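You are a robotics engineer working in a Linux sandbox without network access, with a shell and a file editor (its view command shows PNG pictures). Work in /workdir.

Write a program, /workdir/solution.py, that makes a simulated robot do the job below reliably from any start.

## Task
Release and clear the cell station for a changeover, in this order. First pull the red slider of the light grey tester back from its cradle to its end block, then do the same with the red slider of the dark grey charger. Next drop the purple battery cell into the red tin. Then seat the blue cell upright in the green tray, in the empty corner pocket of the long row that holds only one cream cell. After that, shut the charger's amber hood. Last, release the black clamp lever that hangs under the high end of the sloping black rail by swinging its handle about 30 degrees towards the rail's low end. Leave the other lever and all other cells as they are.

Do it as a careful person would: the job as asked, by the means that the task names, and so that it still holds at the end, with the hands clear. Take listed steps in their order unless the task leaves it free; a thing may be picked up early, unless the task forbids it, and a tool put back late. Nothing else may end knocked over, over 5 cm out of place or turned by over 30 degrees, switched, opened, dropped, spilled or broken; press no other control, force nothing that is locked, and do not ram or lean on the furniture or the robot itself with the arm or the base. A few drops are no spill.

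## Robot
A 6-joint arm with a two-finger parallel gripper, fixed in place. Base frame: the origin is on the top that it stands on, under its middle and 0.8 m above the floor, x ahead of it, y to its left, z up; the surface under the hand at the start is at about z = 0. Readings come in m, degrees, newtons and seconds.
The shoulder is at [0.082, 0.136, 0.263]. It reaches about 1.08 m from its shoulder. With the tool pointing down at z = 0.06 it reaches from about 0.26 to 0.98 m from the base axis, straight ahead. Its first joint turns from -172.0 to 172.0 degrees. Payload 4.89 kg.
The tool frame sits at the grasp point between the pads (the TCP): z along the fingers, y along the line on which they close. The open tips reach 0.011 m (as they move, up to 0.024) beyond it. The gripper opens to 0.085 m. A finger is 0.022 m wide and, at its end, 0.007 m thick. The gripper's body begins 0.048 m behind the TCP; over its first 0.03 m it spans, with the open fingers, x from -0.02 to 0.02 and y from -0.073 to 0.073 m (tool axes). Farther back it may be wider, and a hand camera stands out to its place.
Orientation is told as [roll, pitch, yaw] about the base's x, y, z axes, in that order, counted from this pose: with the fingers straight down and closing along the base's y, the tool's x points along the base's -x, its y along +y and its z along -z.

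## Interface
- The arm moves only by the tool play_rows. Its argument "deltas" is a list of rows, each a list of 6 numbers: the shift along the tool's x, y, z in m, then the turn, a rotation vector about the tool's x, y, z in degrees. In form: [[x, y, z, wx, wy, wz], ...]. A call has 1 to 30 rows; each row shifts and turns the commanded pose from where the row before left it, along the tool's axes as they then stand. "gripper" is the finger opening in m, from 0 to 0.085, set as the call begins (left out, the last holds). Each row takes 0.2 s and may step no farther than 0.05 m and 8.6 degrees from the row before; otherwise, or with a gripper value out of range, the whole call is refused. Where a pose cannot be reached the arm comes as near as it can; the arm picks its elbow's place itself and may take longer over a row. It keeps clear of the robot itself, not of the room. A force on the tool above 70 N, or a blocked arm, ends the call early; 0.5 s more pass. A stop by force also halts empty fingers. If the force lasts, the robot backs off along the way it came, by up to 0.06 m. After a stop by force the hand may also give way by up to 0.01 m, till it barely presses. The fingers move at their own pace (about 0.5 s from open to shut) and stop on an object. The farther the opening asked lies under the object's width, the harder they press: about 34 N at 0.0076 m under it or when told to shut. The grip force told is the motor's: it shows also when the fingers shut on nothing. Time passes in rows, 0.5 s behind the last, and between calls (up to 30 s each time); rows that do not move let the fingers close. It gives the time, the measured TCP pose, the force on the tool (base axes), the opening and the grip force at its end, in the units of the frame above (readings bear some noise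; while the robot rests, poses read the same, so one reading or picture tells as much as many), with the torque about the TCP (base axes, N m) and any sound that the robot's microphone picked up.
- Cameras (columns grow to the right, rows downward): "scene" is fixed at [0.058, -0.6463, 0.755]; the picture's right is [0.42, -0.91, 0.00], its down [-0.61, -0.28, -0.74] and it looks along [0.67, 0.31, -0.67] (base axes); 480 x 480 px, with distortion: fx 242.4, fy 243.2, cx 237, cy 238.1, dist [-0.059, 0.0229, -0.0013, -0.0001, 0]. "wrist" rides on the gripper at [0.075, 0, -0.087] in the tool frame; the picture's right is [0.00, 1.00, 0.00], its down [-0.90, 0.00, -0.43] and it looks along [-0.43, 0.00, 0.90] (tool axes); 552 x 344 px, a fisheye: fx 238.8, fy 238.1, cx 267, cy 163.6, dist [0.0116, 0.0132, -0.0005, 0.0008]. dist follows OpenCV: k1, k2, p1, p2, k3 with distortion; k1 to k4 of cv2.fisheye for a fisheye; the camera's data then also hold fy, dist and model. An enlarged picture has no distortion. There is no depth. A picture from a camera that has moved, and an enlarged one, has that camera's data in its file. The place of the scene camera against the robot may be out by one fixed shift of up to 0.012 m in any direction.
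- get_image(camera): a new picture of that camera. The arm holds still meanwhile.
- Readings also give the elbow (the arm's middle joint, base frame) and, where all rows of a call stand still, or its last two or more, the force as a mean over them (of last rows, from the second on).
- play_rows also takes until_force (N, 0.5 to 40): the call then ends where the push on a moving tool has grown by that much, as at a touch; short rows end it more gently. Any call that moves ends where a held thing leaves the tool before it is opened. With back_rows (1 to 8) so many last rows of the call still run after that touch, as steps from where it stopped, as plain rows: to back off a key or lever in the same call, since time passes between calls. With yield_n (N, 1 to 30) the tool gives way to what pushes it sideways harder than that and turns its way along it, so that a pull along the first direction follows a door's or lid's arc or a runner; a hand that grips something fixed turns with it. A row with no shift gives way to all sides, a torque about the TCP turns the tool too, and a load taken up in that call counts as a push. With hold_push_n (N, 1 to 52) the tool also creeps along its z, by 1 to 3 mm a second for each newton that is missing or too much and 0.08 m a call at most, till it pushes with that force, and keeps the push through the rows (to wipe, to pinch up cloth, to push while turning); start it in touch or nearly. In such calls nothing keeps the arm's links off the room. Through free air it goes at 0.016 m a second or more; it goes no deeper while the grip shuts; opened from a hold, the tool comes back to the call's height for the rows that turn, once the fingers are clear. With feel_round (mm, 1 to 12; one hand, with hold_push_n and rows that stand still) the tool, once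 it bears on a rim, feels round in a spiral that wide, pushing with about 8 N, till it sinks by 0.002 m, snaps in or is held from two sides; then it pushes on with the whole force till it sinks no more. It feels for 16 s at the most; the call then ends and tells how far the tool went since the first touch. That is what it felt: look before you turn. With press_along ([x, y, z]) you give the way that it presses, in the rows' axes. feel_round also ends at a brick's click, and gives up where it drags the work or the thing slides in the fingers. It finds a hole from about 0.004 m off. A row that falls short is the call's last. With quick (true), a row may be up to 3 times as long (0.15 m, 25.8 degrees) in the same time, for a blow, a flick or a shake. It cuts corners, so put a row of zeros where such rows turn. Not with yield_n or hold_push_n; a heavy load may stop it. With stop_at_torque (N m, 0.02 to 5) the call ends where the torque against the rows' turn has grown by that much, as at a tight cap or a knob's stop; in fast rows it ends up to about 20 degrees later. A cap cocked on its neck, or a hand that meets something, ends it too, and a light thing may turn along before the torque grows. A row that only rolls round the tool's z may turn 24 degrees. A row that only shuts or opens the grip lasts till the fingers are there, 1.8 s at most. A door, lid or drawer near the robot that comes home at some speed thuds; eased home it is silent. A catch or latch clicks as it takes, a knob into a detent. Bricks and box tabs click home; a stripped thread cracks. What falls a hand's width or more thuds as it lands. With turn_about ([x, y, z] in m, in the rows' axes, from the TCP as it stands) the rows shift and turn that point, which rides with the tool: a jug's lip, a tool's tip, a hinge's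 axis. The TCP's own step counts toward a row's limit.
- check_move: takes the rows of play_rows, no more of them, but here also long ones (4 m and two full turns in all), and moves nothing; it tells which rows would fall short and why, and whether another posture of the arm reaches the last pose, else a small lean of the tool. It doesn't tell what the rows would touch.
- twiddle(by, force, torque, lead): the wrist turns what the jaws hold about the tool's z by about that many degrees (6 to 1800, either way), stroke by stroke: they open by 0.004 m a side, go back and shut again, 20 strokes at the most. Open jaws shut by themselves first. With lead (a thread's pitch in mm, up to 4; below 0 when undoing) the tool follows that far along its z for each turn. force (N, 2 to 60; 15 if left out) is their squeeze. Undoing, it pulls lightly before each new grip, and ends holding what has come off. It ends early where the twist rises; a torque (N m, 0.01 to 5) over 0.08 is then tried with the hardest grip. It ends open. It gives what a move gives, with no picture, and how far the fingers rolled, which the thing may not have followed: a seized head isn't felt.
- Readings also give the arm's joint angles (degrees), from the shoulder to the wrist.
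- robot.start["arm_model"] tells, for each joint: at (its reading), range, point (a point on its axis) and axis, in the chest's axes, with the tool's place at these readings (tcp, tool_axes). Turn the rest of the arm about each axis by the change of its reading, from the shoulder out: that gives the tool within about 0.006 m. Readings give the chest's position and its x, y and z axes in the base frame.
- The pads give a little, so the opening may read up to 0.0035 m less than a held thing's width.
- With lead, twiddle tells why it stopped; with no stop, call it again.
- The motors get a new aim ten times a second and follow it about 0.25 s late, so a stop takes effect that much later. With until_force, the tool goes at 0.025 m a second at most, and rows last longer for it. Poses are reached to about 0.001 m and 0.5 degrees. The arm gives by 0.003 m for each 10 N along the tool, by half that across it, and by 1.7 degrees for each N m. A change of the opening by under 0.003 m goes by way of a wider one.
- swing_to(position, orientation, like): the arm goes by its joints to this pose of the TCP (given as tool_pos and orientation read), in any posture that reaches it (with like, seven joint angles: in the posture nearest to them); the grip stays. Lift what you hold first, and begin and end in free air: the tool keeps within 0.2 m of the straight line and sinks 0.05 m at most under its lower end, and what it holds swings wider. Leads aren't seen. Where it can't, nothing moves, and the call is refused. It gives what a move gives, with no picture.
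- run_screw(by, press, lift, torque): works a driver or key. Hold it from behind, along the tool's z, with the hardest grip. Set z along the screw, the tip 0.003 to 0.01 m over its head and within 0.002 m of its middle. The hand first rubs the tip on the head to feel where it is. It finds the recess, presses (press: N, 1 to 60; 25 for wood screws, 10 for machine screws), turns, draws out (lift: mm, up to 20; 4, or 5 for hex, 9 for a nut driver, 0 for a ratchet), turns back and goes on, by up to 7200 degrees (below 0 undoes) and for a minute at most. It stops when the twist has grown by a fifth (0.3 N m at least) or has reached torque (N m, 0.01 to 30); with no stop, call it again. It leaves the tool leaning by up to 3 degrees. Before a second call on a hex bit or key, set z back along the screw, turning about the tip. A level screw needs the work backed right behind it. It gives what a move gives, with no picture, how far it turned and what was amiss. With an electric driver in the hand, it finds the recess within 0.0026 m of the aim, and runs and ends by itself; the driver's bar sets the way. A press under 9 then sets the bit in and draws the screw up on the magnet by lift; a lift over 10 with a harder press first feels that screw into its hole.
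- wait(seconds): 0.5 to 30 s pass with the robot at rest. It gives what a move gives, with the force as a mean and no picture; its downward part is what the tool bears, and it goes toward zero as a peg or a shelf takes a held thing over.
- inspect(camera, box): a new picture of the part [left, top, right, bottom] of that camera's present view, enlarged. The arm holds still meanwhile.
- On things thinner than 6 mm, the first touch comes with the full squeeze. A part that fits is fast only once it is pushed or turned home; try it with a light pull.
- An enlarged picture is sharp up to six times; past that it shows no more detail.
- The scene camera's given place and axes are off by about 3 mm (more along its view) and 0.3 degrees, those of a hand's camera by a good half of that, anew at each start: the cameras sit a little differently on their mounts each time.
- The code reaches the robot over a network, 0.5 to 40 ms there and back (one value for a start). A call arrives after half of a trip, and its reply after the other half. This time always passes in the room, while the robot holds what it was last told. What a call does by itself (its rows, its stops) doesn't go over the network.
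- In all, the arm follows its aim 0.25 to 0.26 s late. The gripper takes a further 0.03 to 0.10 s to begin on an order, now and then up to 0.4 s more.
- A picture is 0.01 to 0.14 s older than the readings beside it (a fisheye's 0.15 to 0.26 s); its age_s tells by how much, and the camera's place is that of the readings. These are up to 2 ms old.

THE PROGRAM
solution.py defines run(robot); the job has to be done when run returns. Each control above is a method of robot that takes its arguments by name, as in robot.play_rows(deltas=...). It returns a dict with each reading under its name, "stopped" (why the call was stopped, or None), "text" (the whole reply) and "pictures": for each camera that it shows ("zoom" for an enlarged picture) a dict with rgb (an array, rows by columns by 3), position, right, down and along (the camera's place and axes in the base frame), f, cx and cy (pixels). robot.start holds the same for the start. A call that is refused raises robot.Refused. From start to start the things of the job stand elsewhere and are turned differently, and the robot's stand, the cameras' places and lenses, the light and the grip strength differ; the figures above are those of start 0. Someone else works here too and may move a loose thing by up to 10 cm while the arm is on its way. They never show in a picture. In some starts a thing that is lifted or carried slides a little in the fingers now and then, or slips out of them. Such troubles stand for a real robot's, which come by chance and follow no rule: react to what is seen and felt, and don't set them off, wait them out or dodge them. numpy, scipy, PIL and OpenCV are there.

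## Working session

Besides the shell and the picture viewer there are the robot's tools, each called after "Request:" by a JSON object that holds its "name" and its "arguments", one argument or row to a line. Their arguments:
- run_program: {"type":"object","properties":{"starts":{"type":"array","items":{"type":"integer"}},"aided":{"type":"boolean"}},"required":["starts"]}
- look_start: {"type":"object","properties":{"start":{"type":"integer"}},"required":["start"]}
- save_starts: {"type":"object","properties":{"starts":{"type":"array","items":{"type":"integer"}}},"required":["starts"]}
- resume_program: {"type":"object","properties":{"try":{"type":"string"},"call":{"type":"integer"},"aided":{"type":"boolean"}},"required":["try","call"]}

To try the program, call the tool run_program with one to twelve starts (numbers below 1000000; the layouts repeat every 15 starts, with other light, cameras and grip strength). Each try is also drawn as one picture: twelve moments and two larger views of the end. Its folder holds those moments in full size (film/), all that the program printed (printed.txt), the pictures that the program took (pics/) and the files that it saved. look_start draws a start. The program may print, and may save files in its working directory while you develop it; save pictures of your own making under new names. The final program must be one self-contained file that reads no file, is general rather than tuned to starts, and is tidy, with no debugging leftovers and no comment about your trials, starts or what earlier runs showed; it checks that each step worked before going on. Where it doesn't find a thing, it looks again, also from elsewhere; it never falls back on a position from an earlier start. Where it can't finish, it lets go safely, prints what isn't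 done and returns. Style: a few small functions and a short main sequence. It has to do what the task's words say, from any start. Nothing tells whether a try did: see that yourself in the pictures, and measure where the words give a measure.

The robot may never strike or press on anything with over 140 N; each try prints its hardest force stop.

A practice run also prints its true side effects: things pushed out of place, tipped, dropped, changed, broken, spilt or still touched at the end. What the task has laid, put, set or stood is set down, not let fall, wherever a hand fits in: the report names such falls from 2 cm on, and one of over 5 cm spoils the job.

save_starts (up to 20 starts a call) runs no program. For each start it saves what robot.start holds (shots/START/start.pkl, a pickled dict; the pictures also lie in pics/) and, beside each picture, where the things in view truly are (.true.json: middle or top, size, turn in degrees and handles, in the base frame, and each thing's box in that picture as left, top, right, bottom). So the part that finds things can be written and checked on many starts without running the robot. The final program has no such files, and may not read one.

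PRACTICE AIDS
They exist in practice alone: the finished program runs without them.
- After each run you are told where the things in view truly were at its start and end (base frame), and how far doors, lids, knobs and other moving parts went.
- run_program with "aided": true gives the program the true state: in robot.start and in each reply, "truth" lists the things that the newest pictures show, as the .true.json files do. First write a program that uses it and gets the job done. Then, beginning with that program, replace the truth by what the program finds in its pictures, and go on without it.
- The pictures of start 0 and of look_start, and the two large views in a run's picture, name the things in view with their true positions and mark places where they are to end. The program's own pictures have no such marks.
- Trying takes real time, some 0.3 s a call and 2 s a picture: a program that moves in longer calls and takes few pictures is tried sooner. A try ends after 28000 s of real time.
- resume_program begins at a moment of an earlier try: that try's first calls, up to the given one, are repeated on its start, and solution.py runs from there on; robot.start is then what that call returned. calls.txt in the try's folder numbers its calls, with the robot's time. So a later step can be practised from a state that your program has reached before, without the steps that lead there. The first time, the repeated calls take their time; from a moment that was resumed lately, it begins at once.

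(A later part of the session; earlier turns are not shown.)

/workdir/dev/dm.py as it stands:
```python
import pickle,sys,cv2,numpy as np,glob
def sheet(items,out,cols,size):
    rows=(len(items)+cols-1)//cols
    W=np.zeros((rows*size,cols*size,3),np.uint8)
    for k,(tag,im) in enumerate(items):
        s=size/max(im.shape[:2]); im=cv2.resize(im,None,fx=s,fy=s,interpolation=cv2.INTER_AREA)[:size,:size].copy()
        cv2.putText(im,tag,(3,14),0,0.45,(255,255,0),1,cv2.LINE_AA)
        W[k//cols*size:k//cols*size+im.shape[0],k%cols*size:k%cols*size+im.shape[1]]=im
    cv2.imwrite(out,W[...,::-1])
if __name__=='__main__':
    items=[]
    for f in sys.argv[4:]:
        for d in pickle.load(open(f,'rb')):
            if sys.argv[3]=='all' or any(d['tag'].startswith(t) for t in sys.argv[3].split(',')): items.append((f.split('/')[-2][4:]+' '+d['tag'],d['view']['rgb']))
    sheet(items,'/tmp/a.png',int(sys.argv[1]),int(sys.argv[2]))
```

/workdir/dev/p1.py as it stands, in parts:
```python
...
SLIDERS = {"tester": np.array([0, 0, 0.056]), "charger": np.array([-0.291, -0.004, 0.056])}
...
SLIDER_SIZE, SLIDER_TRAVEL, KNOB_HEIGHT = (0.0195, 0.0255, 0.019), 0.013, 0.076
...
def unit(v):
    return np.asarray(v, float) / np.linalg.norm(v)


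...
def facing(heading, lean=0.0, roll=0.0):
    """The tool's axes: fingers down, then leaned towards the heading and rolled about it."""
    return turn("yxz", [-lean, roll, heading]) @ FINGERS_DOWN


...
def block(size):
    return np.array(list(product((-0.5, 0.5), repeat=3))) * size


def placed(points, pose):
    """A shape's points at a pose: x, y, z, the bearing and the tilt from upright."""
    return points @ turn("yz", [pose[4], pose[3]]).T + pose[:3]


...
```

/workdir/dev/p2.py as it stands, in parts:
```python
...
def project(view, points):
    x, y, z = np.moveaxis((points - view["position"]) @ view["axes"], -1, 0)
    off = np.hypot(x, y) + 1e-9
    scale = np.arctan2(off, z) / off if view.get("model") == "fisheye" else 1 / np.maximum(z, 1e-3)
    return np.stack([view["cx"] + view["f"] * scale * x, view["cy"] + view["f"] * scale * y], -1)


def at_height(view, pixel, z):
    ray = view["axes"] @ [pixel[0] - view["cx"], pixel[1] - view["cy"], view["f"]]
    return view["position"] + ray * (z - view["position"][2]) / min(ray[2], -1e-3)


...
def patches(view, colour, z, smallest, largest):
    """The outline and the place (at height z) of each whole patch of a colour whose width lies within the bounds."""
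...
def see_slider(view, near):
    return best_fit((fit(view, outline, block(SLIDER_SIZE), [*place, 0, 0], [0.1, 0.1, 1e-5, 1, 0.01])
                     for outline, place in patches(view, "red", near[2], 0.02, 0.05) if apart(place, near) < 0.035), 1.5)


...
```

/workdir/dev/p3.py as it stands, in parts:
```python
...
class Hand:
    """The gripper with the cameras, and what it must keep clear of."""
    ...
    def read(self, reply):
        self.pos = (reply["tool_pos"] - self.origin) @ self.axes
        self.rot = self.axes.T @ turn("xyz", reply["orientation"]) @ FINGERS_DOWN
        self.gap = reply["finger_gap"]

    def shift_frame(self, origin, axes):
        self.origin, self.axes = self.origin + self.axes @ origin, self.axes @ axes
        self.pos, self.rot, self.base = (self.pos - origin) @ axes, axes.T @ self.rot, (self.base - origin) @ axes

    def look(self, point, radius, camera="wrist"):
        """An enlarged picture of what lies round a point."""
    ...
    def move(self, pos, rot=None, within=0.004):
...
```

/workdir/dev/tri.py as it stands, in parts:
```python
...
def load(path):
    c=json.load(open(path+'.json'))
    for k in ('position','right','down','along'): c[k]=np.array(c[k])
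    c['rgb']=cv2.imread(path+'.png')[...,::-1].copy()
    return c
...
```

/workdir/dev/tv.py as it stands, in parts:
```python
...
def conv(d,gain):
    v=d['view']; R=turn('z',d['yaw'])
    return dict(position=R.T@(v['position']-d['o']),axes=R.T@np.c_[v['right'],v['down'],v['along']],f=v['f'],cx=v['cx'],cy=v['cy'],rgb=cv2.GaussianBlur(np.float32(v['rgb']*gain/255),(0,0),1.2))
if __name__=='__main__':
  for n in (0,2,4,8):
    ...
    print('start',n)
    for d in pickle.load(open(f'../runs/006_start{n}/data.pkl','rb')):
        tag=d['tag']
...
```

```bash
cd /workdir; cut -c1-190 runs/011_start0/log.txt | head -150; cd dev; python3 dm.py 8 230 all ../runs/011_start0/data.pkl
```

```text
 look 0 spot_station scene
spot [ 710.7 -326.9    0. ] 0.21
  #2 t2 6  [-167.6  362.2  424.1] F [ 0.3 -1.   0.4] g 0.09 j -12 -12 
 choose (array([  0.,   0., 176.]), 33, 0, 92)
  #4 t6 15  [ -0.7  -3.1 177.5] F [ 0.1 -0.4  0.4] g 0.09 j -38 -70 
 look 1 sight_slider wrist
slider [-4.3 -5.1 56.  -0.3 -0. ] 0.88
 choose (array([  0.,   0., 176.]), -107, 0, 90)
  #7 t11 24  [  0.4   2.5 174.9] F [0.4 0.1 0.2] g 0.09 j -37 70 
 look 2 sight_slider wrist
slider [-3.7  2.  56.   0.4  0. ] 1.4
 choose (array([-291.,   -4.,  186.]), -59, 0, 24)
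  #10 t14 11  [-293.    -3.3  185.1] F [-0.1  0.6  0. ] g 0.09 j -59 0 
 look 3 sight_slider wrist
slider [-294.2   -4.2   56.    -0.1    0. ] 1.38
 look 4 survey scene
obs blue cell [-156.4 -104.6   35.     0.    -0. ] misfit 0.27 ('err', array([ 1.5,  2. , -0. ]))
obs purple cell None misfit -1.0 ('truth', array([ 156.2, -154.2,   35. ]))
obs tray None misfit -1.0 ('truth', array([132. ,  68.7,   3. ]))
obs tin None misfit -1.0 ('truth', array([ 52.6, 283.6,  48. ]))
 look 5 survey scene
obs purple cell [ 159.2 -152.3   35.     0.    -0. ] misfit 0.17 ('err', array([ 3. ,  1.9, -0. ]))
obs tray [135.   72.5  -0.    0.4   0. ] misfit 1.07 ('err', array([ 3. ,  3.8, -3. ]))
obs tin None misfit -1.0 ('truth', array([ 52.6, 283.6,  48. ]))
 look 6 survey scene
obs tin None misfit -1.0 ('truth', array([ 52.6, 283.6,  48. ]))
 look 7 survey scene
obs tin None misfit -1.0 ('truth', array([ 52.6, 283.6,  48. ]))
station [ 708.  -328.5    0. ] -0.08 mount [ 3.2 -2.1  0. ] tester [-1.   0.5 56. ] charger [-292.    -3.9   56. ]
  #16 t16 1 {'gripper': 0.042} [-290.    -3.   184.9] F [-0.5 -0.   0.6] g 0.04 j -59 0 
 choose (array([ 0.,  0., 93.]), -7, 0, 8)
  #18 t19 11  [  2.7   1.6 154.4] F [-0.3 -0.  -0.2] g 0.04 j -37 -30 
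 look 8 sight wrist
slider [-0.4  0.2 56.   0.1 -0. ] 0.71
  #20 t21 4  [ -1.7  -1.7 118.5] F [ 0.5 -0.5 -0.7] g 0.04 j -38 -30 
  #21 t22 4  [ -0.3   0.5 117.5] F [-0.2 -1.   0.7] g 0.04 j -37 -30 
  #22 t24 8 {'until_force': 5} [-1.4  2.  93.2] F [-0.6  0.4  0.1] g 0.04 j -37 -30 
  #23 t25 1 {'gripper': 0.01} [-1.5  0.8 93.7] F [ 0.6 -2.8  1.5] g 0.02 j -38 -30 
  #24 t28 15 {'until_force': 9} [11.3  1.  93.6] F [ 0.2 -2.   2.6] g 0.02 j -37 -29 stopped in row 12: the force on the tool changed by as much as was asked; the commanded pose now lies on 
  #25 t29 1 {'gripper': 0.042} [11.6  2.1 92.1] F [-0.5 -0.4  0. ] g 0.04 j -37 -29 
  #26 t30 4  [ 11.5   0.8 122.4] F [0.1 0.9 0.3] g 0.04 j -37 -29 
  #27 t32 4  [  1.6   0.1 152.7] F [0.2 0.1 0. ] g 0.04 j -37 -30 
 look 9 sight wrist
slider [11.4  0.4 56.  -0.1 -0. ] 0.43
  #29 t32 1 {'gripper': 0.042} [  0.9   0.1 152.7] F [ 0.3 -0.2  0.1] g 0.04 j -38 -30 
 choose (array([-288.,   -9.,   92.]), -59, -20, 7)
  #31 t36 14  [-278.   -24.4  150.1] F [-0.   0.1 -0.3] g 0.04 j -59 0 
 look 10 sight wrist
slider [-291.1   -4.4   56.     0.2   -0. ] 0.36
  #33 t37 4  [-282.7  -19.5  114.6] F [-0.8 -0.   0.2] g 0.04 j -59 0 
  #34 t39 4  [-283.4  -15.3  115.3] F [ 0.5  0.5 -0.3] g 0.04 j -59 0 
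  #35 t40 4  [-284.3  -16.1  115.1] F [-0.2 -0.4 -0.4] g 0.04 j -59 0 
  #36 t42 8 {'until_force': 5} [-288.3  -10.7   93.5] F [-1.1  0.3  0.6] g 0.04 j -59 0 
  #37 t43 1 {'gripper': 0.01} [-287.2  -10.1   93.7] F [4.1 2.3 0. ] g 0.02 j -59 0 
  #38 t46 15 {'until_force': 9} [-274.2   -9.9   93.6] F [-0.5  0.1  0.7] g 0.02 j -58 1 stopped in row 12: the force on the tool changed by as much as was asked; the commanded pose now lies
  #39 t47 1 {'gripper': 0.042} [-274.2   -9.9   93.6] F [-0.1 -0.1 -0.1] g 0.04 j -58 1 
  #40 t48 4  [-270.1  -18.7  121.5] F [ 0.4 -0.1  0.2] g 0.04 j -58 1 
  #41 t50 4  [-275.3  -25.3  148.3] F [ 0.7 -0.4 -0.3] g 0.04 j -59 0 
 look 11 sight wrist
slider [-278.1   -4.6   56.     0.1    0. ] 0.39
  #43 t50 1 {'gripper': 0.042} [-275.2  -25.4  148.2] F [-0.2 -0.   0.6] g 0.04 j -59 0 
 choose (array([ 159.2, -152.3,   64. ]), -39, 35, 43)
  #45 t54 14  [ 127.5 -124.6  120.6] F [-0.5  0.8  0.7] g 0.04 j -39 0 
 look 12 close_in wrist
obs blue cell None misfit -1.0 ('truth', array([-157.9, -106.7,   35. ]))
obs purple cell [ 158.3 -156.2   34.9   -0.    -0. ] misfit 0.36 ('err', array([ 2.1, -2. , -0.1]))
 choose (array([ 158.3, -156.2,   63.9]), -39, 35, 45)
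  #48 t56 4  [ 126.6 -133.6  120.3] F [ 0.4 -0.2 -0.1] g 0.04 j -39 0 
 look 13 close_in wrist
obs blue cell None misfit -1.0 ('truth', array([-157.9, -106.7,   35. ]))
obs purple cell [ 158.1 -156.3   34.9    0.    -0. ] misfit 0.36 ('err', array([ 1.9, -2.1, -0.1]))
  #50 t57 4  [ 139.  -141.1   99.3] F [0.2 0.6 0.9] g 0.04 j -39 0 
  #51 t59 4  [ 136.2 -140.1  102.1] F [0.1 0.8 0.5] g 0.04 j -39 0 
  #52 t60 4  [ 139.3 -138.7  101.4] F [ 0.  -1.  -0.5] g 0.04 j -39 0 
  #53 t61 4  [ 137.2 -140.   100.4] F [-1.2  0.1 -0.1] g 0.04 j -39 0 
  #54 t64 13 {'until_force': 4} [ 159.8 -156.7   63.7] F [ 0.8  0.6 -1.2] g 0.04 j -39 0 
  #55 t65 1 {'gripper': 0} [ 159.8 -156.7   63.7] F [-0.3 -0.4  0.5] g 0.02 j -39 0 
  #56 t67 4  [ 159.3 -155.2   94.6] F [ 0.  -0.1  0.1] g 0.02 j -39 0 
picked [  17.9   -0.    22.7    0.  -145. ]
 look 14 search scene
obs tin None misfit -1.0 ('truth', array([ 52.6, 283.6,  48. ]))
 choose (array([120., -80., 250.]), -37, 20, 131)
  #59 t69 8  [118.7 -79.  249.6] F [-0.2  0.7 -1.5] g 0.02 j -37 0 
 look 15 search wrist
obs tin None misfit -1.0 ('truth', array([ 52.6, 283.6,  48. ]))
 choose (array([-150., -130.,  250.]), -54, 0, 126)
  #62 t72 10  [-149.9 -130.6  248.4] F [ 0.3 -0.1 -0.3] g 0.02 j -54 0 
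 look 16 search wrist
obs tin None misfit -1.0 ('truth', array([ 52.6, 283.6,  48. ]))
 choose (array([ 50., 140., 250.]), -26, 0, 100)
  #65 t75 12  [ 50.6 139.  252.1] F [0.8 0.8 0.1] g 0.02 j -26 0 
 look 17 search wrist
obs tin [ 54.2 281.7  -0.   -0.   -0. ] misfit 1.17 ('err', array([  1.6,  -2. , -48. ]))
 choose (array([ 54.2, 281.7, 190. ]), -15, 0, 14)
  #68 t77 7  [ 53.2 281.7 186.5] F [ 0.3  0.4 -1. ] g 0.02 j -15 0 
 look 18 close_in wrist
obs tin [ 52.2 284.1  -0.1   0.   -0. ] misfit 0.9 ('err', array([ -0.4,   0.4, -48.1]))
 choose (array([ 52.2, 284.1, 189.9]), -15, 0, 16)
  #71 t78 4  [ 52.9 283.2 191. ] F [-0.5 -0.7 -0.7] g 0.02 j -15 0 
 look 19 close_in wrist
obs tin [ 53.2 283.2  -0.1   0.   -0. ] misfit 0.89 ('err', array([  0.6,  -0.4, -48.1]))
  #73 t80 4  [ 68.9 276.7 175.5] F [-13.9  -9.2   6.9] g 0.02 j -15 0 
  #74 t81 27 {'until_force': 4} [ 68.9 276.6 174.8] F [-3.6 -5.1 -0.8] g 0.02 j -15 -1 stopped in row 1: the force on the tool changed by as much as was asked; the commanded pose now lies on
  #75 t82 0 {'seconds': 0.5} [ 68.9 276.6 174.8] F [-4.5 -5.4  0.9] g 0.02 j -15 -1 
  #76 t83 4  [ 72.1 280.9 190.9] F [ 0.2  0.5 -0.2] g 0.02 j -14 0 
 choose (array([ 53.2, 283.2, 189.9]), -15, 0, 15)
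  #78 t84 4  [ 52.6 283.3 190.3] F [ 0.1 -0.1 -0.4] g 0.02 j -15 0 
 look 20 close_in wrist
obs tin [ 52.9 283.8  -0.1  -0.   -0. ] misfit 1.02 ('err', array([  0.3,   0.2, -48.1]))
 choose (array([ 52.9, 283.8, 189.9]), -15, 0, 15)
  #81 t86 4  [ 52.4 282.1 189.5] F [ 1.  -0.2  0. ] g 0.02 j -15 0 
 look 21 close_in wrist
obs tin [ 53.1 283.2  -0.1   0.   -0. ] misfit 0.96 ('err', array([  0.5,  -0.4, -48.1]))
  #83 t87 4  [ 69.4 277.6 176.4] F [-5.4 -7.5  1.7] g 0.02 j -15 0 
  #84 t88 27 {'until_force': 4} [ 69.1 277.4 175.9] F [-2.8 -4.4  0.1] g 0.02 j -15 0 stopped in row 3: the force on the tool changed by as much as was asked; the commanded pose now lies on 
  #85 t90 0 {'seconds': 0.5} [ 69.3 277.3 176. ] F [-6.3 -6.   2.2] g 0.02 j -15 0 
  #86 t91 4  [ 72.2 280.8 190. ] F [ 0.2 -0.4 -1.6] g 0.02 j -14 0 
 choose (array([ 53.1, 283.2, 189.9]), -15, 0, 15)
  #88 t92 4  [ 53.3 283.3 189. ] F [ 0.6  0.  -0.6] g 0.02 j -15 0 
 look 22 close_in wrist
obs tin [ 53.2 283.1  -0.1   0.   -0. ] misfit 0.93 ('err', array([  0.6,  -0.6, -48.1]))
 choose (array([ 53.2, 283.1, 189.9]), -15, 0, 15)
  #91 t94 4  [ 52.5 283.1 191.7] F [ 0.9  0.7 -1.3] g 0.02 j -15 0 
 look 23 close_in wrist
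obs tin [ 53.2 283.2  -0.1   0.   -0. ] misfit 0.91 ('err', array([  0.6,  -0.4, -48.1]))
  #93 t95 4  [ 70.4 278.2 177.5] F [-9.7 -3.9  6.8] g 0.02 j -15 -1 
  #94 t96 27 {'until_force': 4} [ 70.8 276.9 175.8] F [-1.6 -1.4 -0.2] g 0.02 j -15 -1 stopped in row 3: the force on the tool passed its limit at 70 N (the readings are from after the stop)
  #95 t97 0 {'seconds': 0.5} [ 70.4 277.4 176.3] F [-0.4 -0.  -1.3] g 0.02 j -15 -1 
  #96 t99 4  [ 70.8 278.3 189.4] F [-0.4  0.2 -0.1] g 0.02 j -15 -1 
  #97 t102 15  [ 160.6 -157.5  161.2] F [-0.1 -0.7 -1. ] g 0.02 j -39 0 
  #98 t104 5  [ 157.9 -154.9   92.9] F [ 0.3 -0.4 -1.5] g 0.02 j -39 0 
  #99 t106 11 {'until_force': 4} [ 160.  -158.1   64. ] F [ 0.3 -1.   1.1] g 0.02 j -39 0 stopped in row 9: the force on the tool changed by as much as was asked; the commanded pose now lies
  #100 t107 0 {'seconds': 0.5} [ 160.  -158.1   64.1] F [-0.   0.5 -0.1] g 0.02 j -39 0 
  #101 t108 1 {'gripper': 0.042} [ 160. -158.   64.] F [-0.4 -0.5 -0.1] g 0.04 j -39 0 
  #102 t110 5  [ 129.2 -132.6  122.4] F [-0.3 -0.6 -0.1] g 0.04 j -39 0 
cpu 3.68
```

View /tmp/a.png

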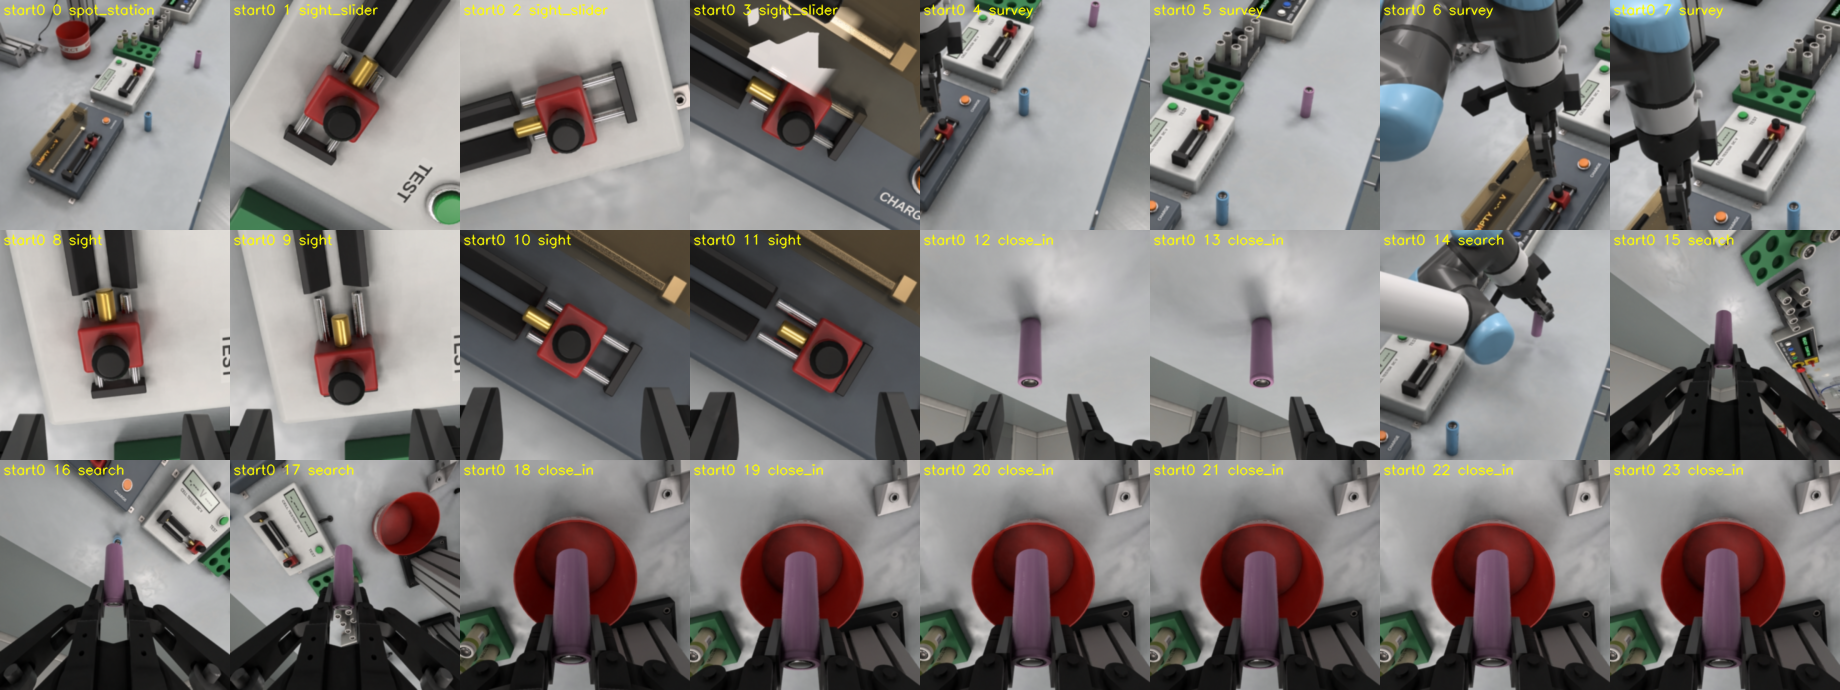

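```bash
cd /workdir; ls runs/011_start0 runs/011_start0/film; grep -m1 '#24' runs/011_start0/log.txt | cut -c100-; grep -m1 '#94' runs/011_start0/log.txt | cut -c100-; python3 - <<'E'
from PIL import Image
import glob
f=sorted(glob.glob('/workdir/runs/011_start0/film/*'))
print([ (x.split('/')[-1],Image.open(x).size) for x in f])
E
```

```text
runs/011_start0:
calls.txt
data.pkl
film
film.png
log.txt
pics
printed.txt
solution.py

runs/011_start0/film:
00_0s.png
01_11s.png
02_16s.png
03_28s.png
04_42s.png
05_54s.png
06_60s.png
07_72s.png
08_83s.png
09_94s.png
10_102s.png
11_110s.png
 12: the force on the tool changed by as much as was asked; the commanded pose now lies on the row's line, as far along as the tool got
ow 3: the force on the tool passed its limit at 70 N (the readings are from after the stop); the commanded pose is now the measured one
[('00_0s.png', (640, 400)), ('01_11s.png', (640, 400)), ('02_16s.png', (640, 400)), ('03_28s.png', (640, 400)), ('04_42s.png', (640, 400)), ('05_54s.png', (640, 400)), ('06_60s.png', (640, 400)), ('07_72s.png', (640, 400)), ('08_83s.png', (640, 400)), ('09_94s.png', (640, 400)), ('10_102s.png', (640, 400)), ('11_110s.png', (640, 400))]
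```

View /workdir/runs/011_start0/film.png

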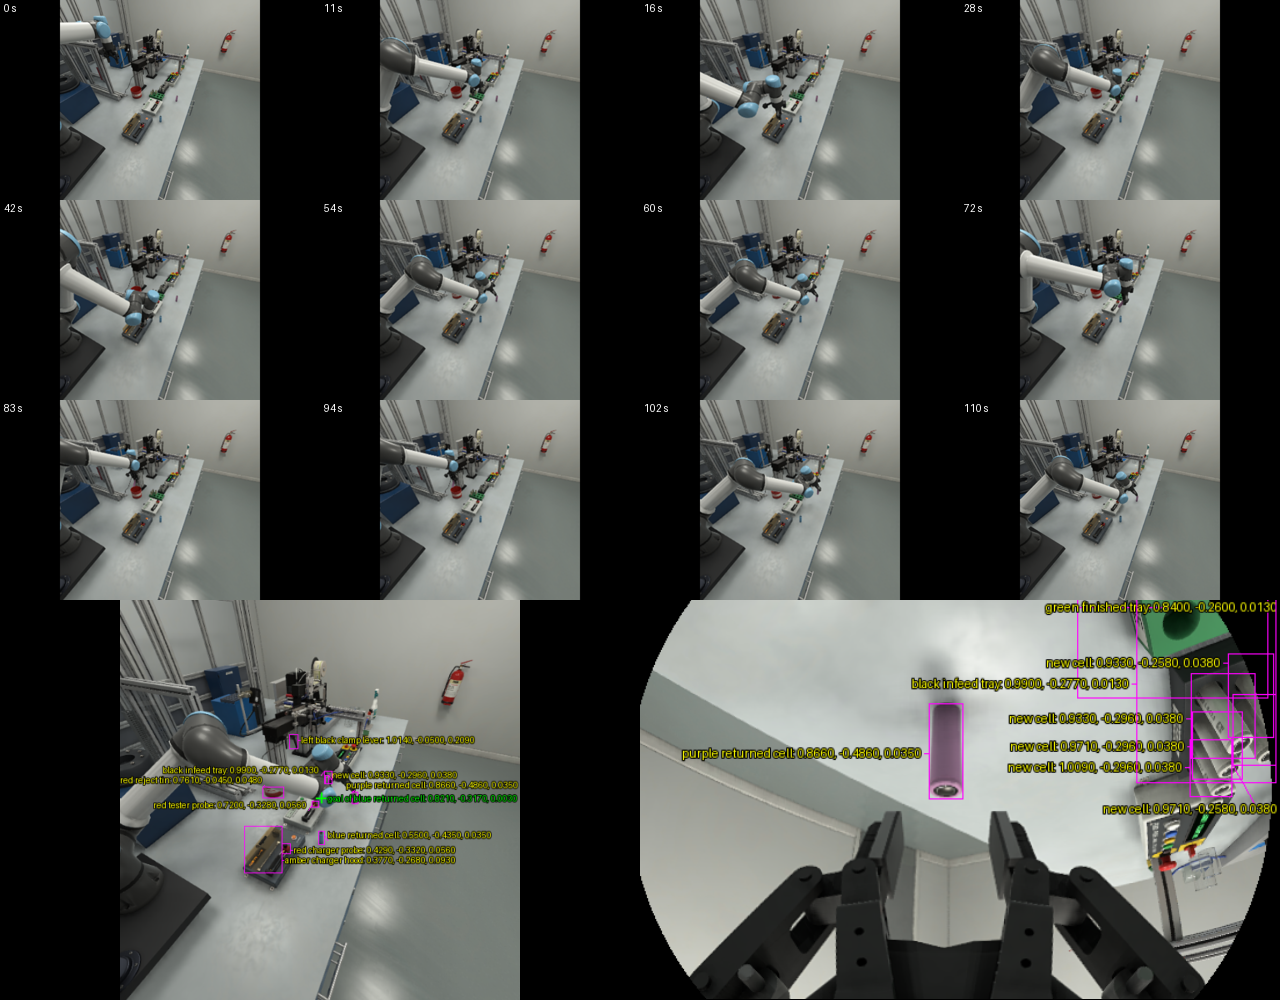

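```bash
cd /workdir/dev; sed -n 70,76p ../runs/011_start0/calls.txt | cut -c1-100; cat > q1.py <<'E'
import pickle
def run(robot):
    robot.start.setdefault('arm_model',{'point':[[0.06,0,0]]})
    robot.start['pictures']={c:robot.get_image(camera=c)['pictures'][c] for c in('scene','wrist')}
    h=Hand(robot); h.shift_frame(np.array([0.708,-0.328,0]),np.eye(3)); D=[]
    def keep(tag,*a):
        v=h.look(*a); D.append(dict(tag=tag,view={**v,'rgb':np.uint8(np.clip(v['rgb']*255,0,255))},pos=h.pos,rot=h.rot))
    P=np.array([0.15,0.32,0.3])
    keep('contact',np.array([0.1,0.28,0.3]),0.16,'scene')
    h.move(h.pos+[-0.05,-0.03,0.02]); h.move(np.array([-0.1,0.0,0.3]),facing(45,50)); keep('a',P,0.25); keep('s',P,0.16,'scene'); keep('hand',h.pos-0.12*h.rot[:,2],0.18,'scene')
    h.move(np.array([0.12,0.05,0.33]),facing(75,60)); keep('b',P,0.2)
    h.move(np.array([-0.12,0.28,0.35]),facing(0,55)); keep('c',P,0.2)
    h.move(np.array([-0.3,-0.1,0.2]),facing(60,0)); keep('hand2',h.pos-0.14*h.rot[:,2],0.2,'scene')
    pickle.dump(D,open('data.pkl','wb'))
E
cat p1.py p2.py p3.py q1.py > ../solution.py
```

```text
70 77.2 s check_move
71 78.5 s play_rows
72 78.6 s inspect
73 80.0 s play_rows
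74 80.7 s play_rows
75 81.7 s wait
76 83.0 s play_rows
```

Request:
{"name": "resume_program", "arguments": {
  "try": "runs/011_start0",
  "call": 73,
  "aided": true
}}

```text
start 0: the program ran to its end; ended at 97 s after 14 calls; force stops 0; side effects: dead cell is still touched; picture: runs/012_start0/film.png
truly, at the start (base frame, m): red tester probe middle [0.707, -0.328, 0.056], slid to 0.013 (shut 0.0, open 0.013); red charger probe middle [0.416, -0.332, 0.056], slid to 0.013 (shut 0.0, open 0.013); purple returned cell middle [0.864, -0.483, 0.035], turned -2.0 degrees; red reject tin middle [0.761, -0.045, 0.048], turned 154.0 degrees; blue returned cell middle [0.55, -0.435, 0.035], turned 0.0 degrees; green finished tray pocket one top [0.821, -0.317, 0.003], turned 0.0 degrees; amber charger hood middle [0.377, -0.268, 0.093], turned to 80.0 degrees (shut 0.0, open 80.0); left black clamp lever middle [1.014, -0.05, 0.209], turned to -0.0 degrees (shut 0.0, open 32.0)
truly, at the end (base frame, m): red tester probe middle [0.72, -0.328, 0.056], slid to -0.0 (shut 0.0, open 0.013); red charger probe middle [0.421, -0.332, 0.056], slid to 0.0085 (shut 0.0, open 0.013); purple returned cell middle [0.399, -0.44, 0.175], turned 102.0 degrees; red reject tin middle [0.761, -0.045, 0.048], turned 154.0 degrees; blue returned cell middle [0.55, -0.435, 0.035], turned 0.0 degrees; green finished tray pocket one top [0.821, -0.317, 0.003], turned 0.0 degrees; amber charger hood middle [0.377, -0.268, 0.093], turned to 80.0 degrees (shut 0.0, open 80.0); left black clamp lever middle [1.014, -0.05, 0.209], turned to -0.0 degrees (shut 0.0, open 32.0); black charge dial middle [0.478, -0.253, 0.049], turned to 0.0 degrees (shut 0.0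, open 90.0); top left drawer middle [0.173, -0.449, -0.153], slid to 0.0 (shut 0.0, open 0.38)
truly, parts that move: red tester probe slides from 0 (shut) to 13 (open) mm: 13 at the start, -0 to 13 on the way, -0 at the end; red charger probe slides from 0 (shut) to 13 (open) mm: 13 at the start, 8.4 to 13 on the way, 8.5 at the end; amber charger hood turns from 0 (shut) to 80 (open) degrees: 80 at the start, 80 to 80 on the way, 80 at the end; left black clamp lever turns from 0 (shut) to 32 (open) degrees: -0 at the start, -0 to -0 on the way, -0 at the end; green test button slides from 0 (shut) to 3 (open) mm: -0 at the start, -0 to -0 on the way, -0 at the end; orange charge button slides from 0 (shut) to 3 (open) mm: -0 at the start, -0 to -0 on the way, -0 at the end; charger contact pin slides from 0 (shut) to 4 (open) mm: -0 at the start, -0 to -0 on the way, -0 at the end; black charge dial turns from 0 (shut) to 90 (open) degrees: 0 at the start, 0 to 0 on the way, 0 at the end
```

```bash
cd /workdir/dev; cat > tl.py <<'E'
import pickle
exec(open('p1.py').read()+open('p2.py').read())
from dm import sheet
items=[]
def box(im,v,lo,hi,col):
    c=np.array(list(product(*zip(lo,hi))))
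    for i in range(8):
        for j in range(i):
            if (c[i]!=c[j]).sum()==1: cv2.line(im,*[tuple(project(v,p).astype(int).tolist()) for p in (c[i],c[j])],col,1)
for d in pickle.load(open('../runs/012_start0/data.pkl','rb')):
    v=d['view']; im=np.uint8(255*(v['rgb']/255.)**0.6).copy()
    if d['tag'] in 'abcs':
        box(im,v,(0.164,0.29,0.26),(0.3,0.39,0.33),(255,0,0))
    else:
        for x,y,z,r in [(0,0,-0.09,0.042),(0,0,-0.14,0.042),(0.075,0,-0.095,0.026),(0,0,-0.25,0.07),(0,0,0,0.002)]:
            p=d['pos']+d['rot']@[x,y,z]; cv2.circle(im,tuple(project(v,p).astype(int).tolist()),int(v['f']*r/np.linalg.norm(p-v['position'])),(255,0,0),1)
    items.append((d['tag'],im))
sheet(items,'/tmp/a.png',4,480)
E
python3 tl.py
```

```text
(no output)
```

View /tmp/a.png

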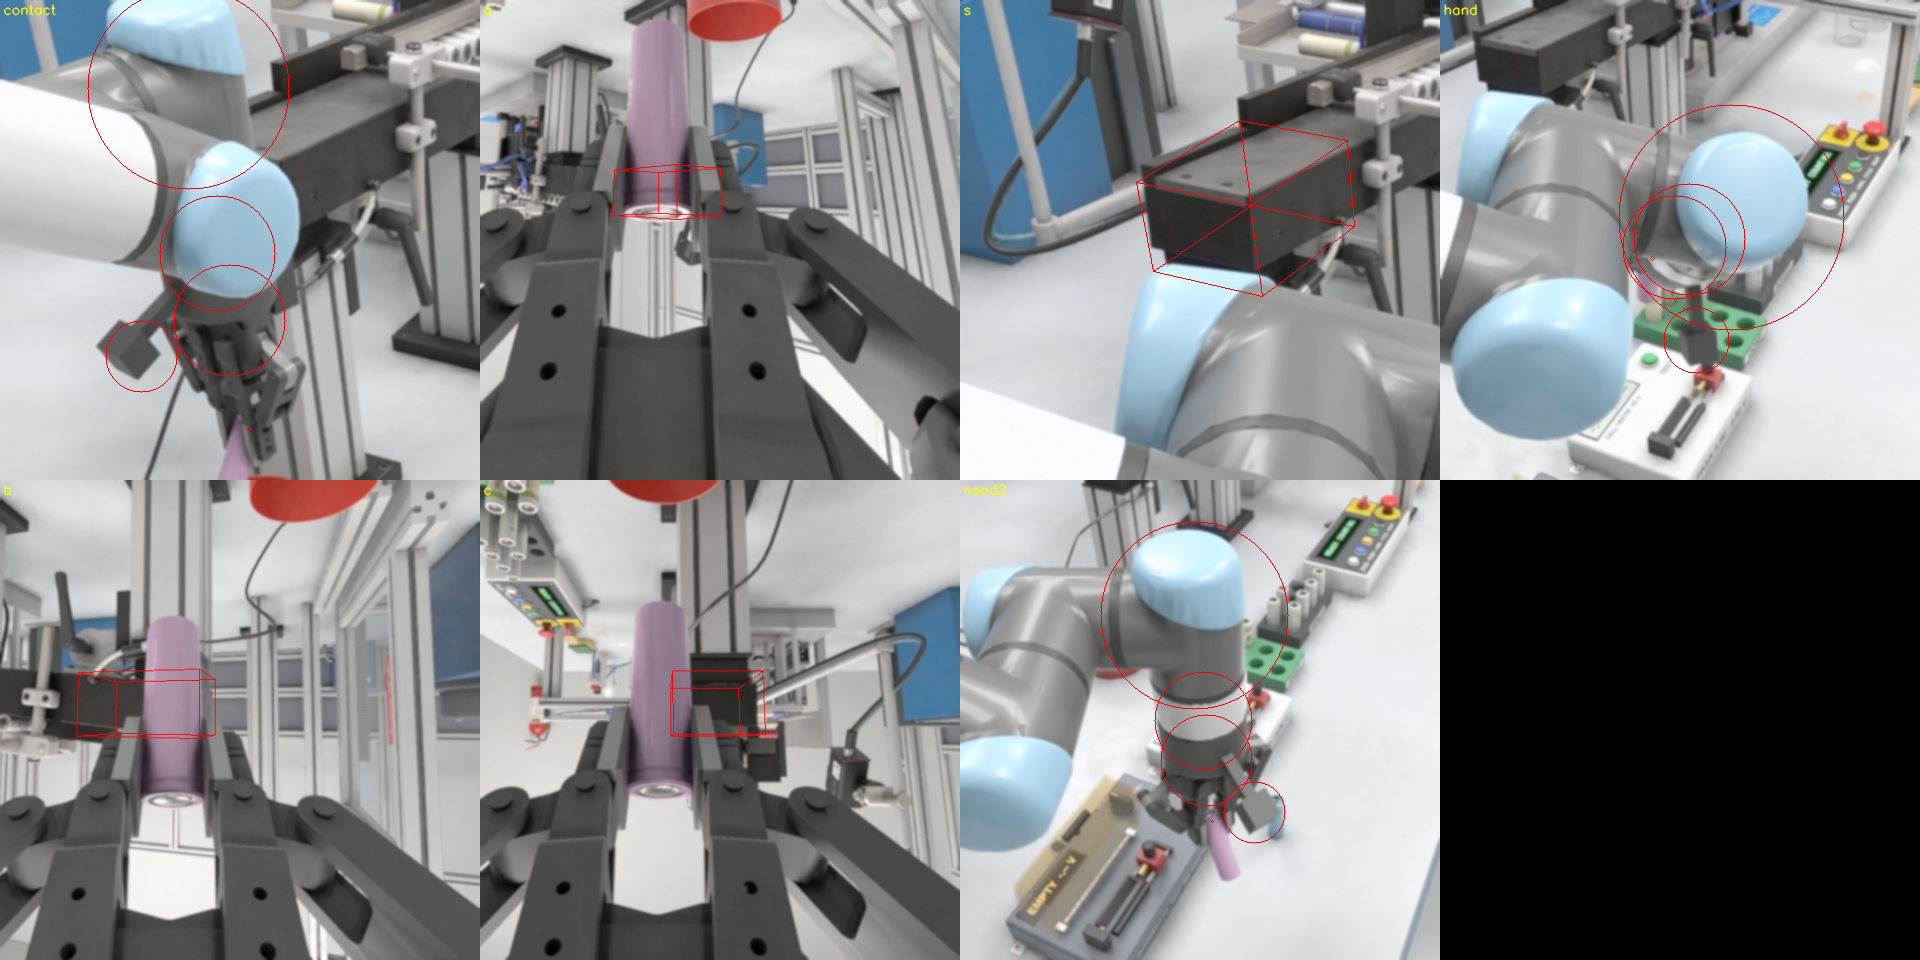

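```bash
cd /workdir/dev; cat > tl.py <<'E'
import pickle
exec(open('p1.py').read()+open('p2.py').read())
from dm import sheet
items=[]
D=pickle.load(open('../runs/011_start0/data.pkl','rb'))
for d in (D[6],D[7]):
    v=d['view']; im=cv2.resize(np.uint8(255*(v['rgb']/255.)**0.6),None,fx=2,fy=2,interpolation=cv2.INTER_CUBIC)
    for x in np.arange(-0.12,0.121,0.02):
        for z in np.arange(-0.3,0.01,0.02):
            p=d['pos']+d['rot']@[x,0,z]; cv2.circle(im,tuple((2*project(v,p)).astype(int).tolist()),2,(255,0,0) if abs(round(x*50))%5 and round(z*50)%5 else (255,255,0),-1)
    items.append((d['tag'],im))
sheet(items,'/tmp/a.png',2,800)
E
python3 tl.py
```

```text
(no output)
```

View /tmp/a.png

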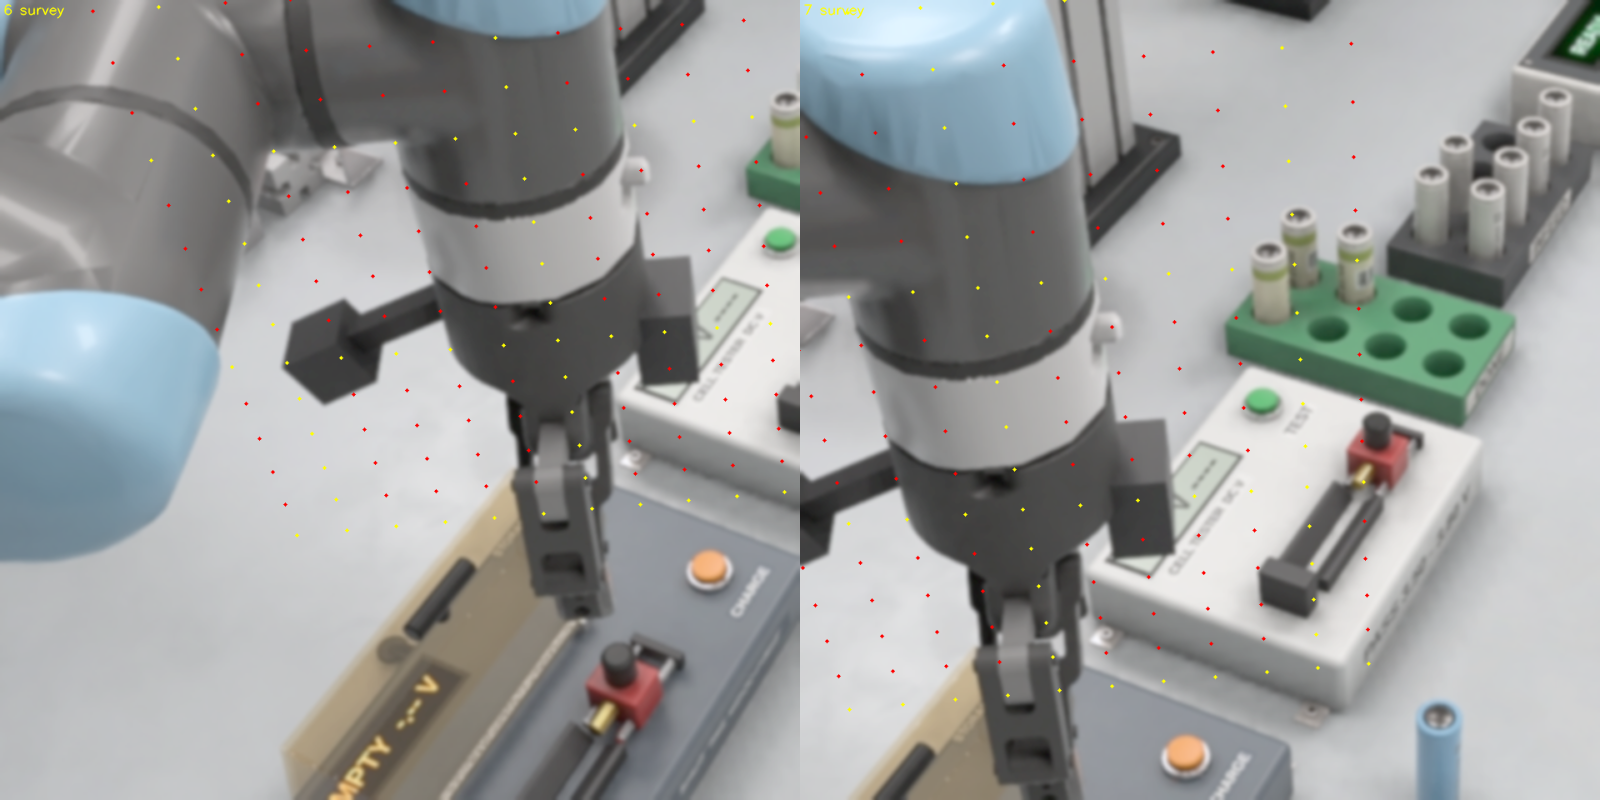

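```bash
cd /workdir/dev; cat > tl.py <<'E'
import pickle
exec(open('tv.py').read().split("if __name__")[0])
from dm import sheet
items=[]
D={d['tag']:d['view'] for d in pickle.load(open('../runs/012_start0/data.pkl','rb'))}
for n in (0,4,8):
    d=pickle.load(open(f'../runs/006_start{n}/data.pkl','rb'))[0]; v=conv(d,1); v['rgb']=d['view']['rgb']; D[f'z{n}']=v
pickle.dump(D,open('/tmp/views.pkl','wb'))
for k in ('a','b','c','z0','z4','z8'):
    im=np.uint8(255*(D[k]['rgb']/255.)**0.7).copy()
    for g in range(0,552,50):
        cv2.putText(im,str(g),(g,im.shape[0]-3),0,0.3,(255,0,0)); cv2.putText(im,str(g),(0,g),0,0.3,(255,0,0))
    W=np.zeros((552,552,3),np.uint8); W[:im.shape[0],:im.shape[1]]=im
    items.append((k,W))
sheet(items,'/tmp/a.png',3,552)
E
python3 tl.py
```

```text
(no output)
```

View /tmp/a.png

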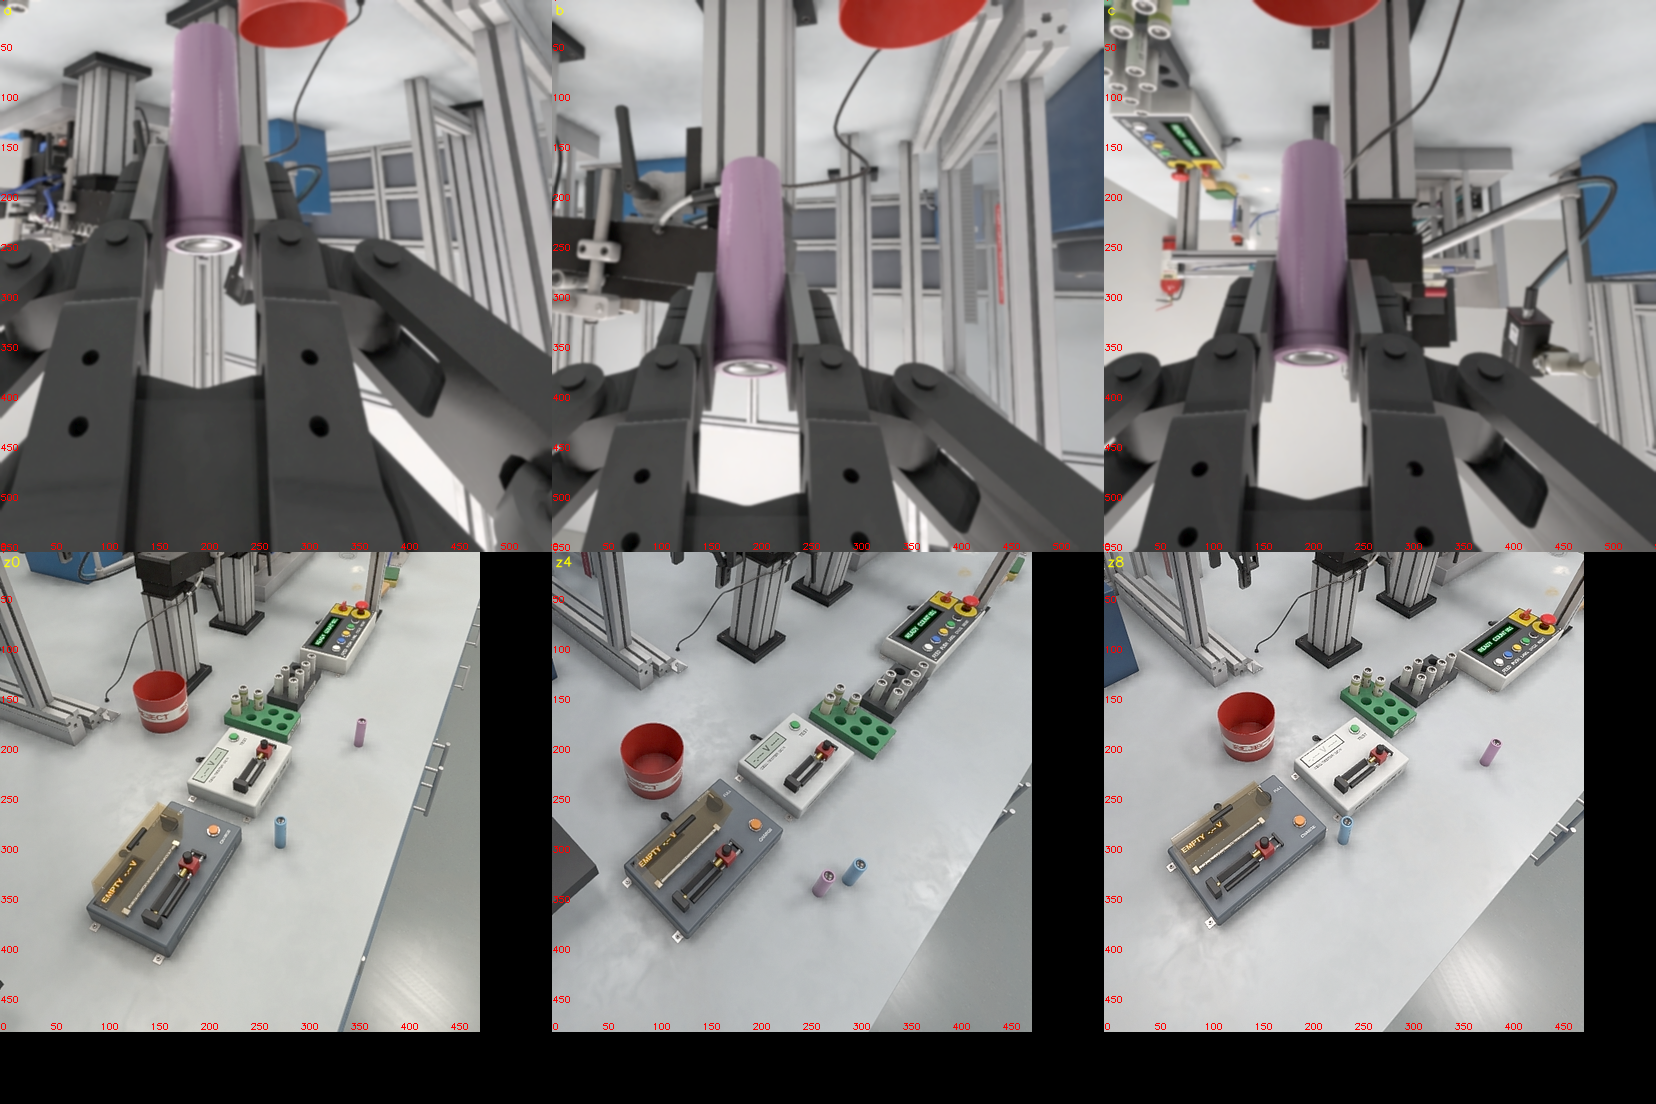

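```bash
cd /workdir/dev; cat > tl.py <<'E'
import pickle
exec(open('p1.py').read()+open('p2.py').read())
D=pickle.load(open('/tmp/views.pkl','rb'))
P={'a':[(240,165),(267,160),(290,154),(298,143),(294,115),(300,80),(320,40),(330,20)],'c':[(220,190),(243,172),(258,155),(285,130),(315,108),(333,88),(348,50),(358,0)],'z0':[(190,47),(170,58),(152,62),(138,72),(133,90),(125,108),(110,125),(107,147)]}
P={k:np.vstack([np.linspace(a,b,30) for a,b in zip(v,v[1:])]) for k,v in P.items()}
v=D['b']
for px in [(170,188),(230,186),(270,184),(300,177),(316,170),(312,160),(290,145),(283,130),(288,105),(305,75),(327,50)]:
    ray=unit(v['axes']@[px[0]-v['cx'],px[1]-v['cy'],v['f']]); pts=v['position']+np.outer(np.linspace(0.2,0.7,500),ray)
    e=np.array([np.linalg.norm(project(D[k],pts)[:,None]-P[k],axis=2).min(1) for k in P]); i=e.sum(0).argmin()
    print(px,np.round(pts[i],3),np.round(e[:,i],1))
print(np.round(at_height(D['z0'],(107,147),0),3))
E
python3 tl.py
```

```text
(170, 188) [0.221 0.295 0.23 ] [44.6 13.6  2.4]
(230, 186) [0.165 0.296 0.231] [12.1  4.8  0.1]
(270, 184) [0.129 0.3   0.23 ] [0.7 0.2 3.1]
(300, 177) [0.104 0.315 0.222] [3.4 0.2 6.5]
(316, 170) [0.09  0.327 0.213] [1.2 0.8 6.2]
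(312, 160) [0.093 0.339 0.2  ] [0.4 0.5 5.2]
(290, 145) [0.115 0.369 0.174] [0.5 2.7 3.2]
(283, 130) [0.124 0.386 0.151] [1.1 0.2 2.6]
(288, 105) [0.119 0.403 0.117] [5.5 0.3 2.8]
(305, 75) [0.1   0.409 0.08 ] [6.1 0.3 7. ]
(327, 50) [0.076 0.388 0.066] [ 3.  33.9 17.1]
[0.055 0.458 0.   ]
```

```bash
cd /workdir/dev; cat > ov.py <<'E'
import pickle,sys
exec(open('p1.py').read()+open('p2.py').read())
from dm import sheet
def load(run):
    D=pickle.load(open(f'../runs/{run}/data.pkl','rb'))
    for d in D: d['raw']=d['view']['rgb']; d['view']['rgb']=np.float32(d['raw']/255)
    return D
def overlay(d,colours,gamma=0.7):
    im=np.uint8(255*(d['raw']/255.)**gamma).copy()
    for c in colours:
        for o,_ in patches(d['view'],c,0.04,0.005,0.4): cv2.polylines(im,[o],True,(255,255,0),1)
    return im
def dots(im,v,P,col=(0,255,255)):
    for p in np.reshape(P,(-1,3)): cv2.circle(im,tuple(np.clip(project(v,p),-9999,9999).astype(int).tolist()),2,col,-1)
E
cat > tl.py <<'E'
exec(open('ov.py').read())
D=load('011_start0'); items=[]
for i in (1,2,3,8,9,10):
    d=D[i]; im=overlay(d,['red']); n=SLIDERS['charger' if i in(3,10) else 'tester']
    p=see_slider(d['view'],n); dots(im,d['view'],placed(block(SLIDER_SIZE),p)); items.append((d['tag'],im[100:450,100:450]))
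sheet(items,'/tmp/a.png',3,450)
E
python3 tl.py
```

```text
Traceback (most recent call last):
  File "/workdir/dev/tl.py", line 5, in <module>
    p=see_slider(d['view'],n); dots(im,d['view'],placed(block(SLIDER_SIZE),p)); items.append((d['tag'],im[100:450,100:450]))
                                                 ~~~~~~^^^^^^^^^^^^^^^^^^^^^^
  File "<string>", line 99, in placed
TypeError: 'NoneType' object is not subscriptable
```

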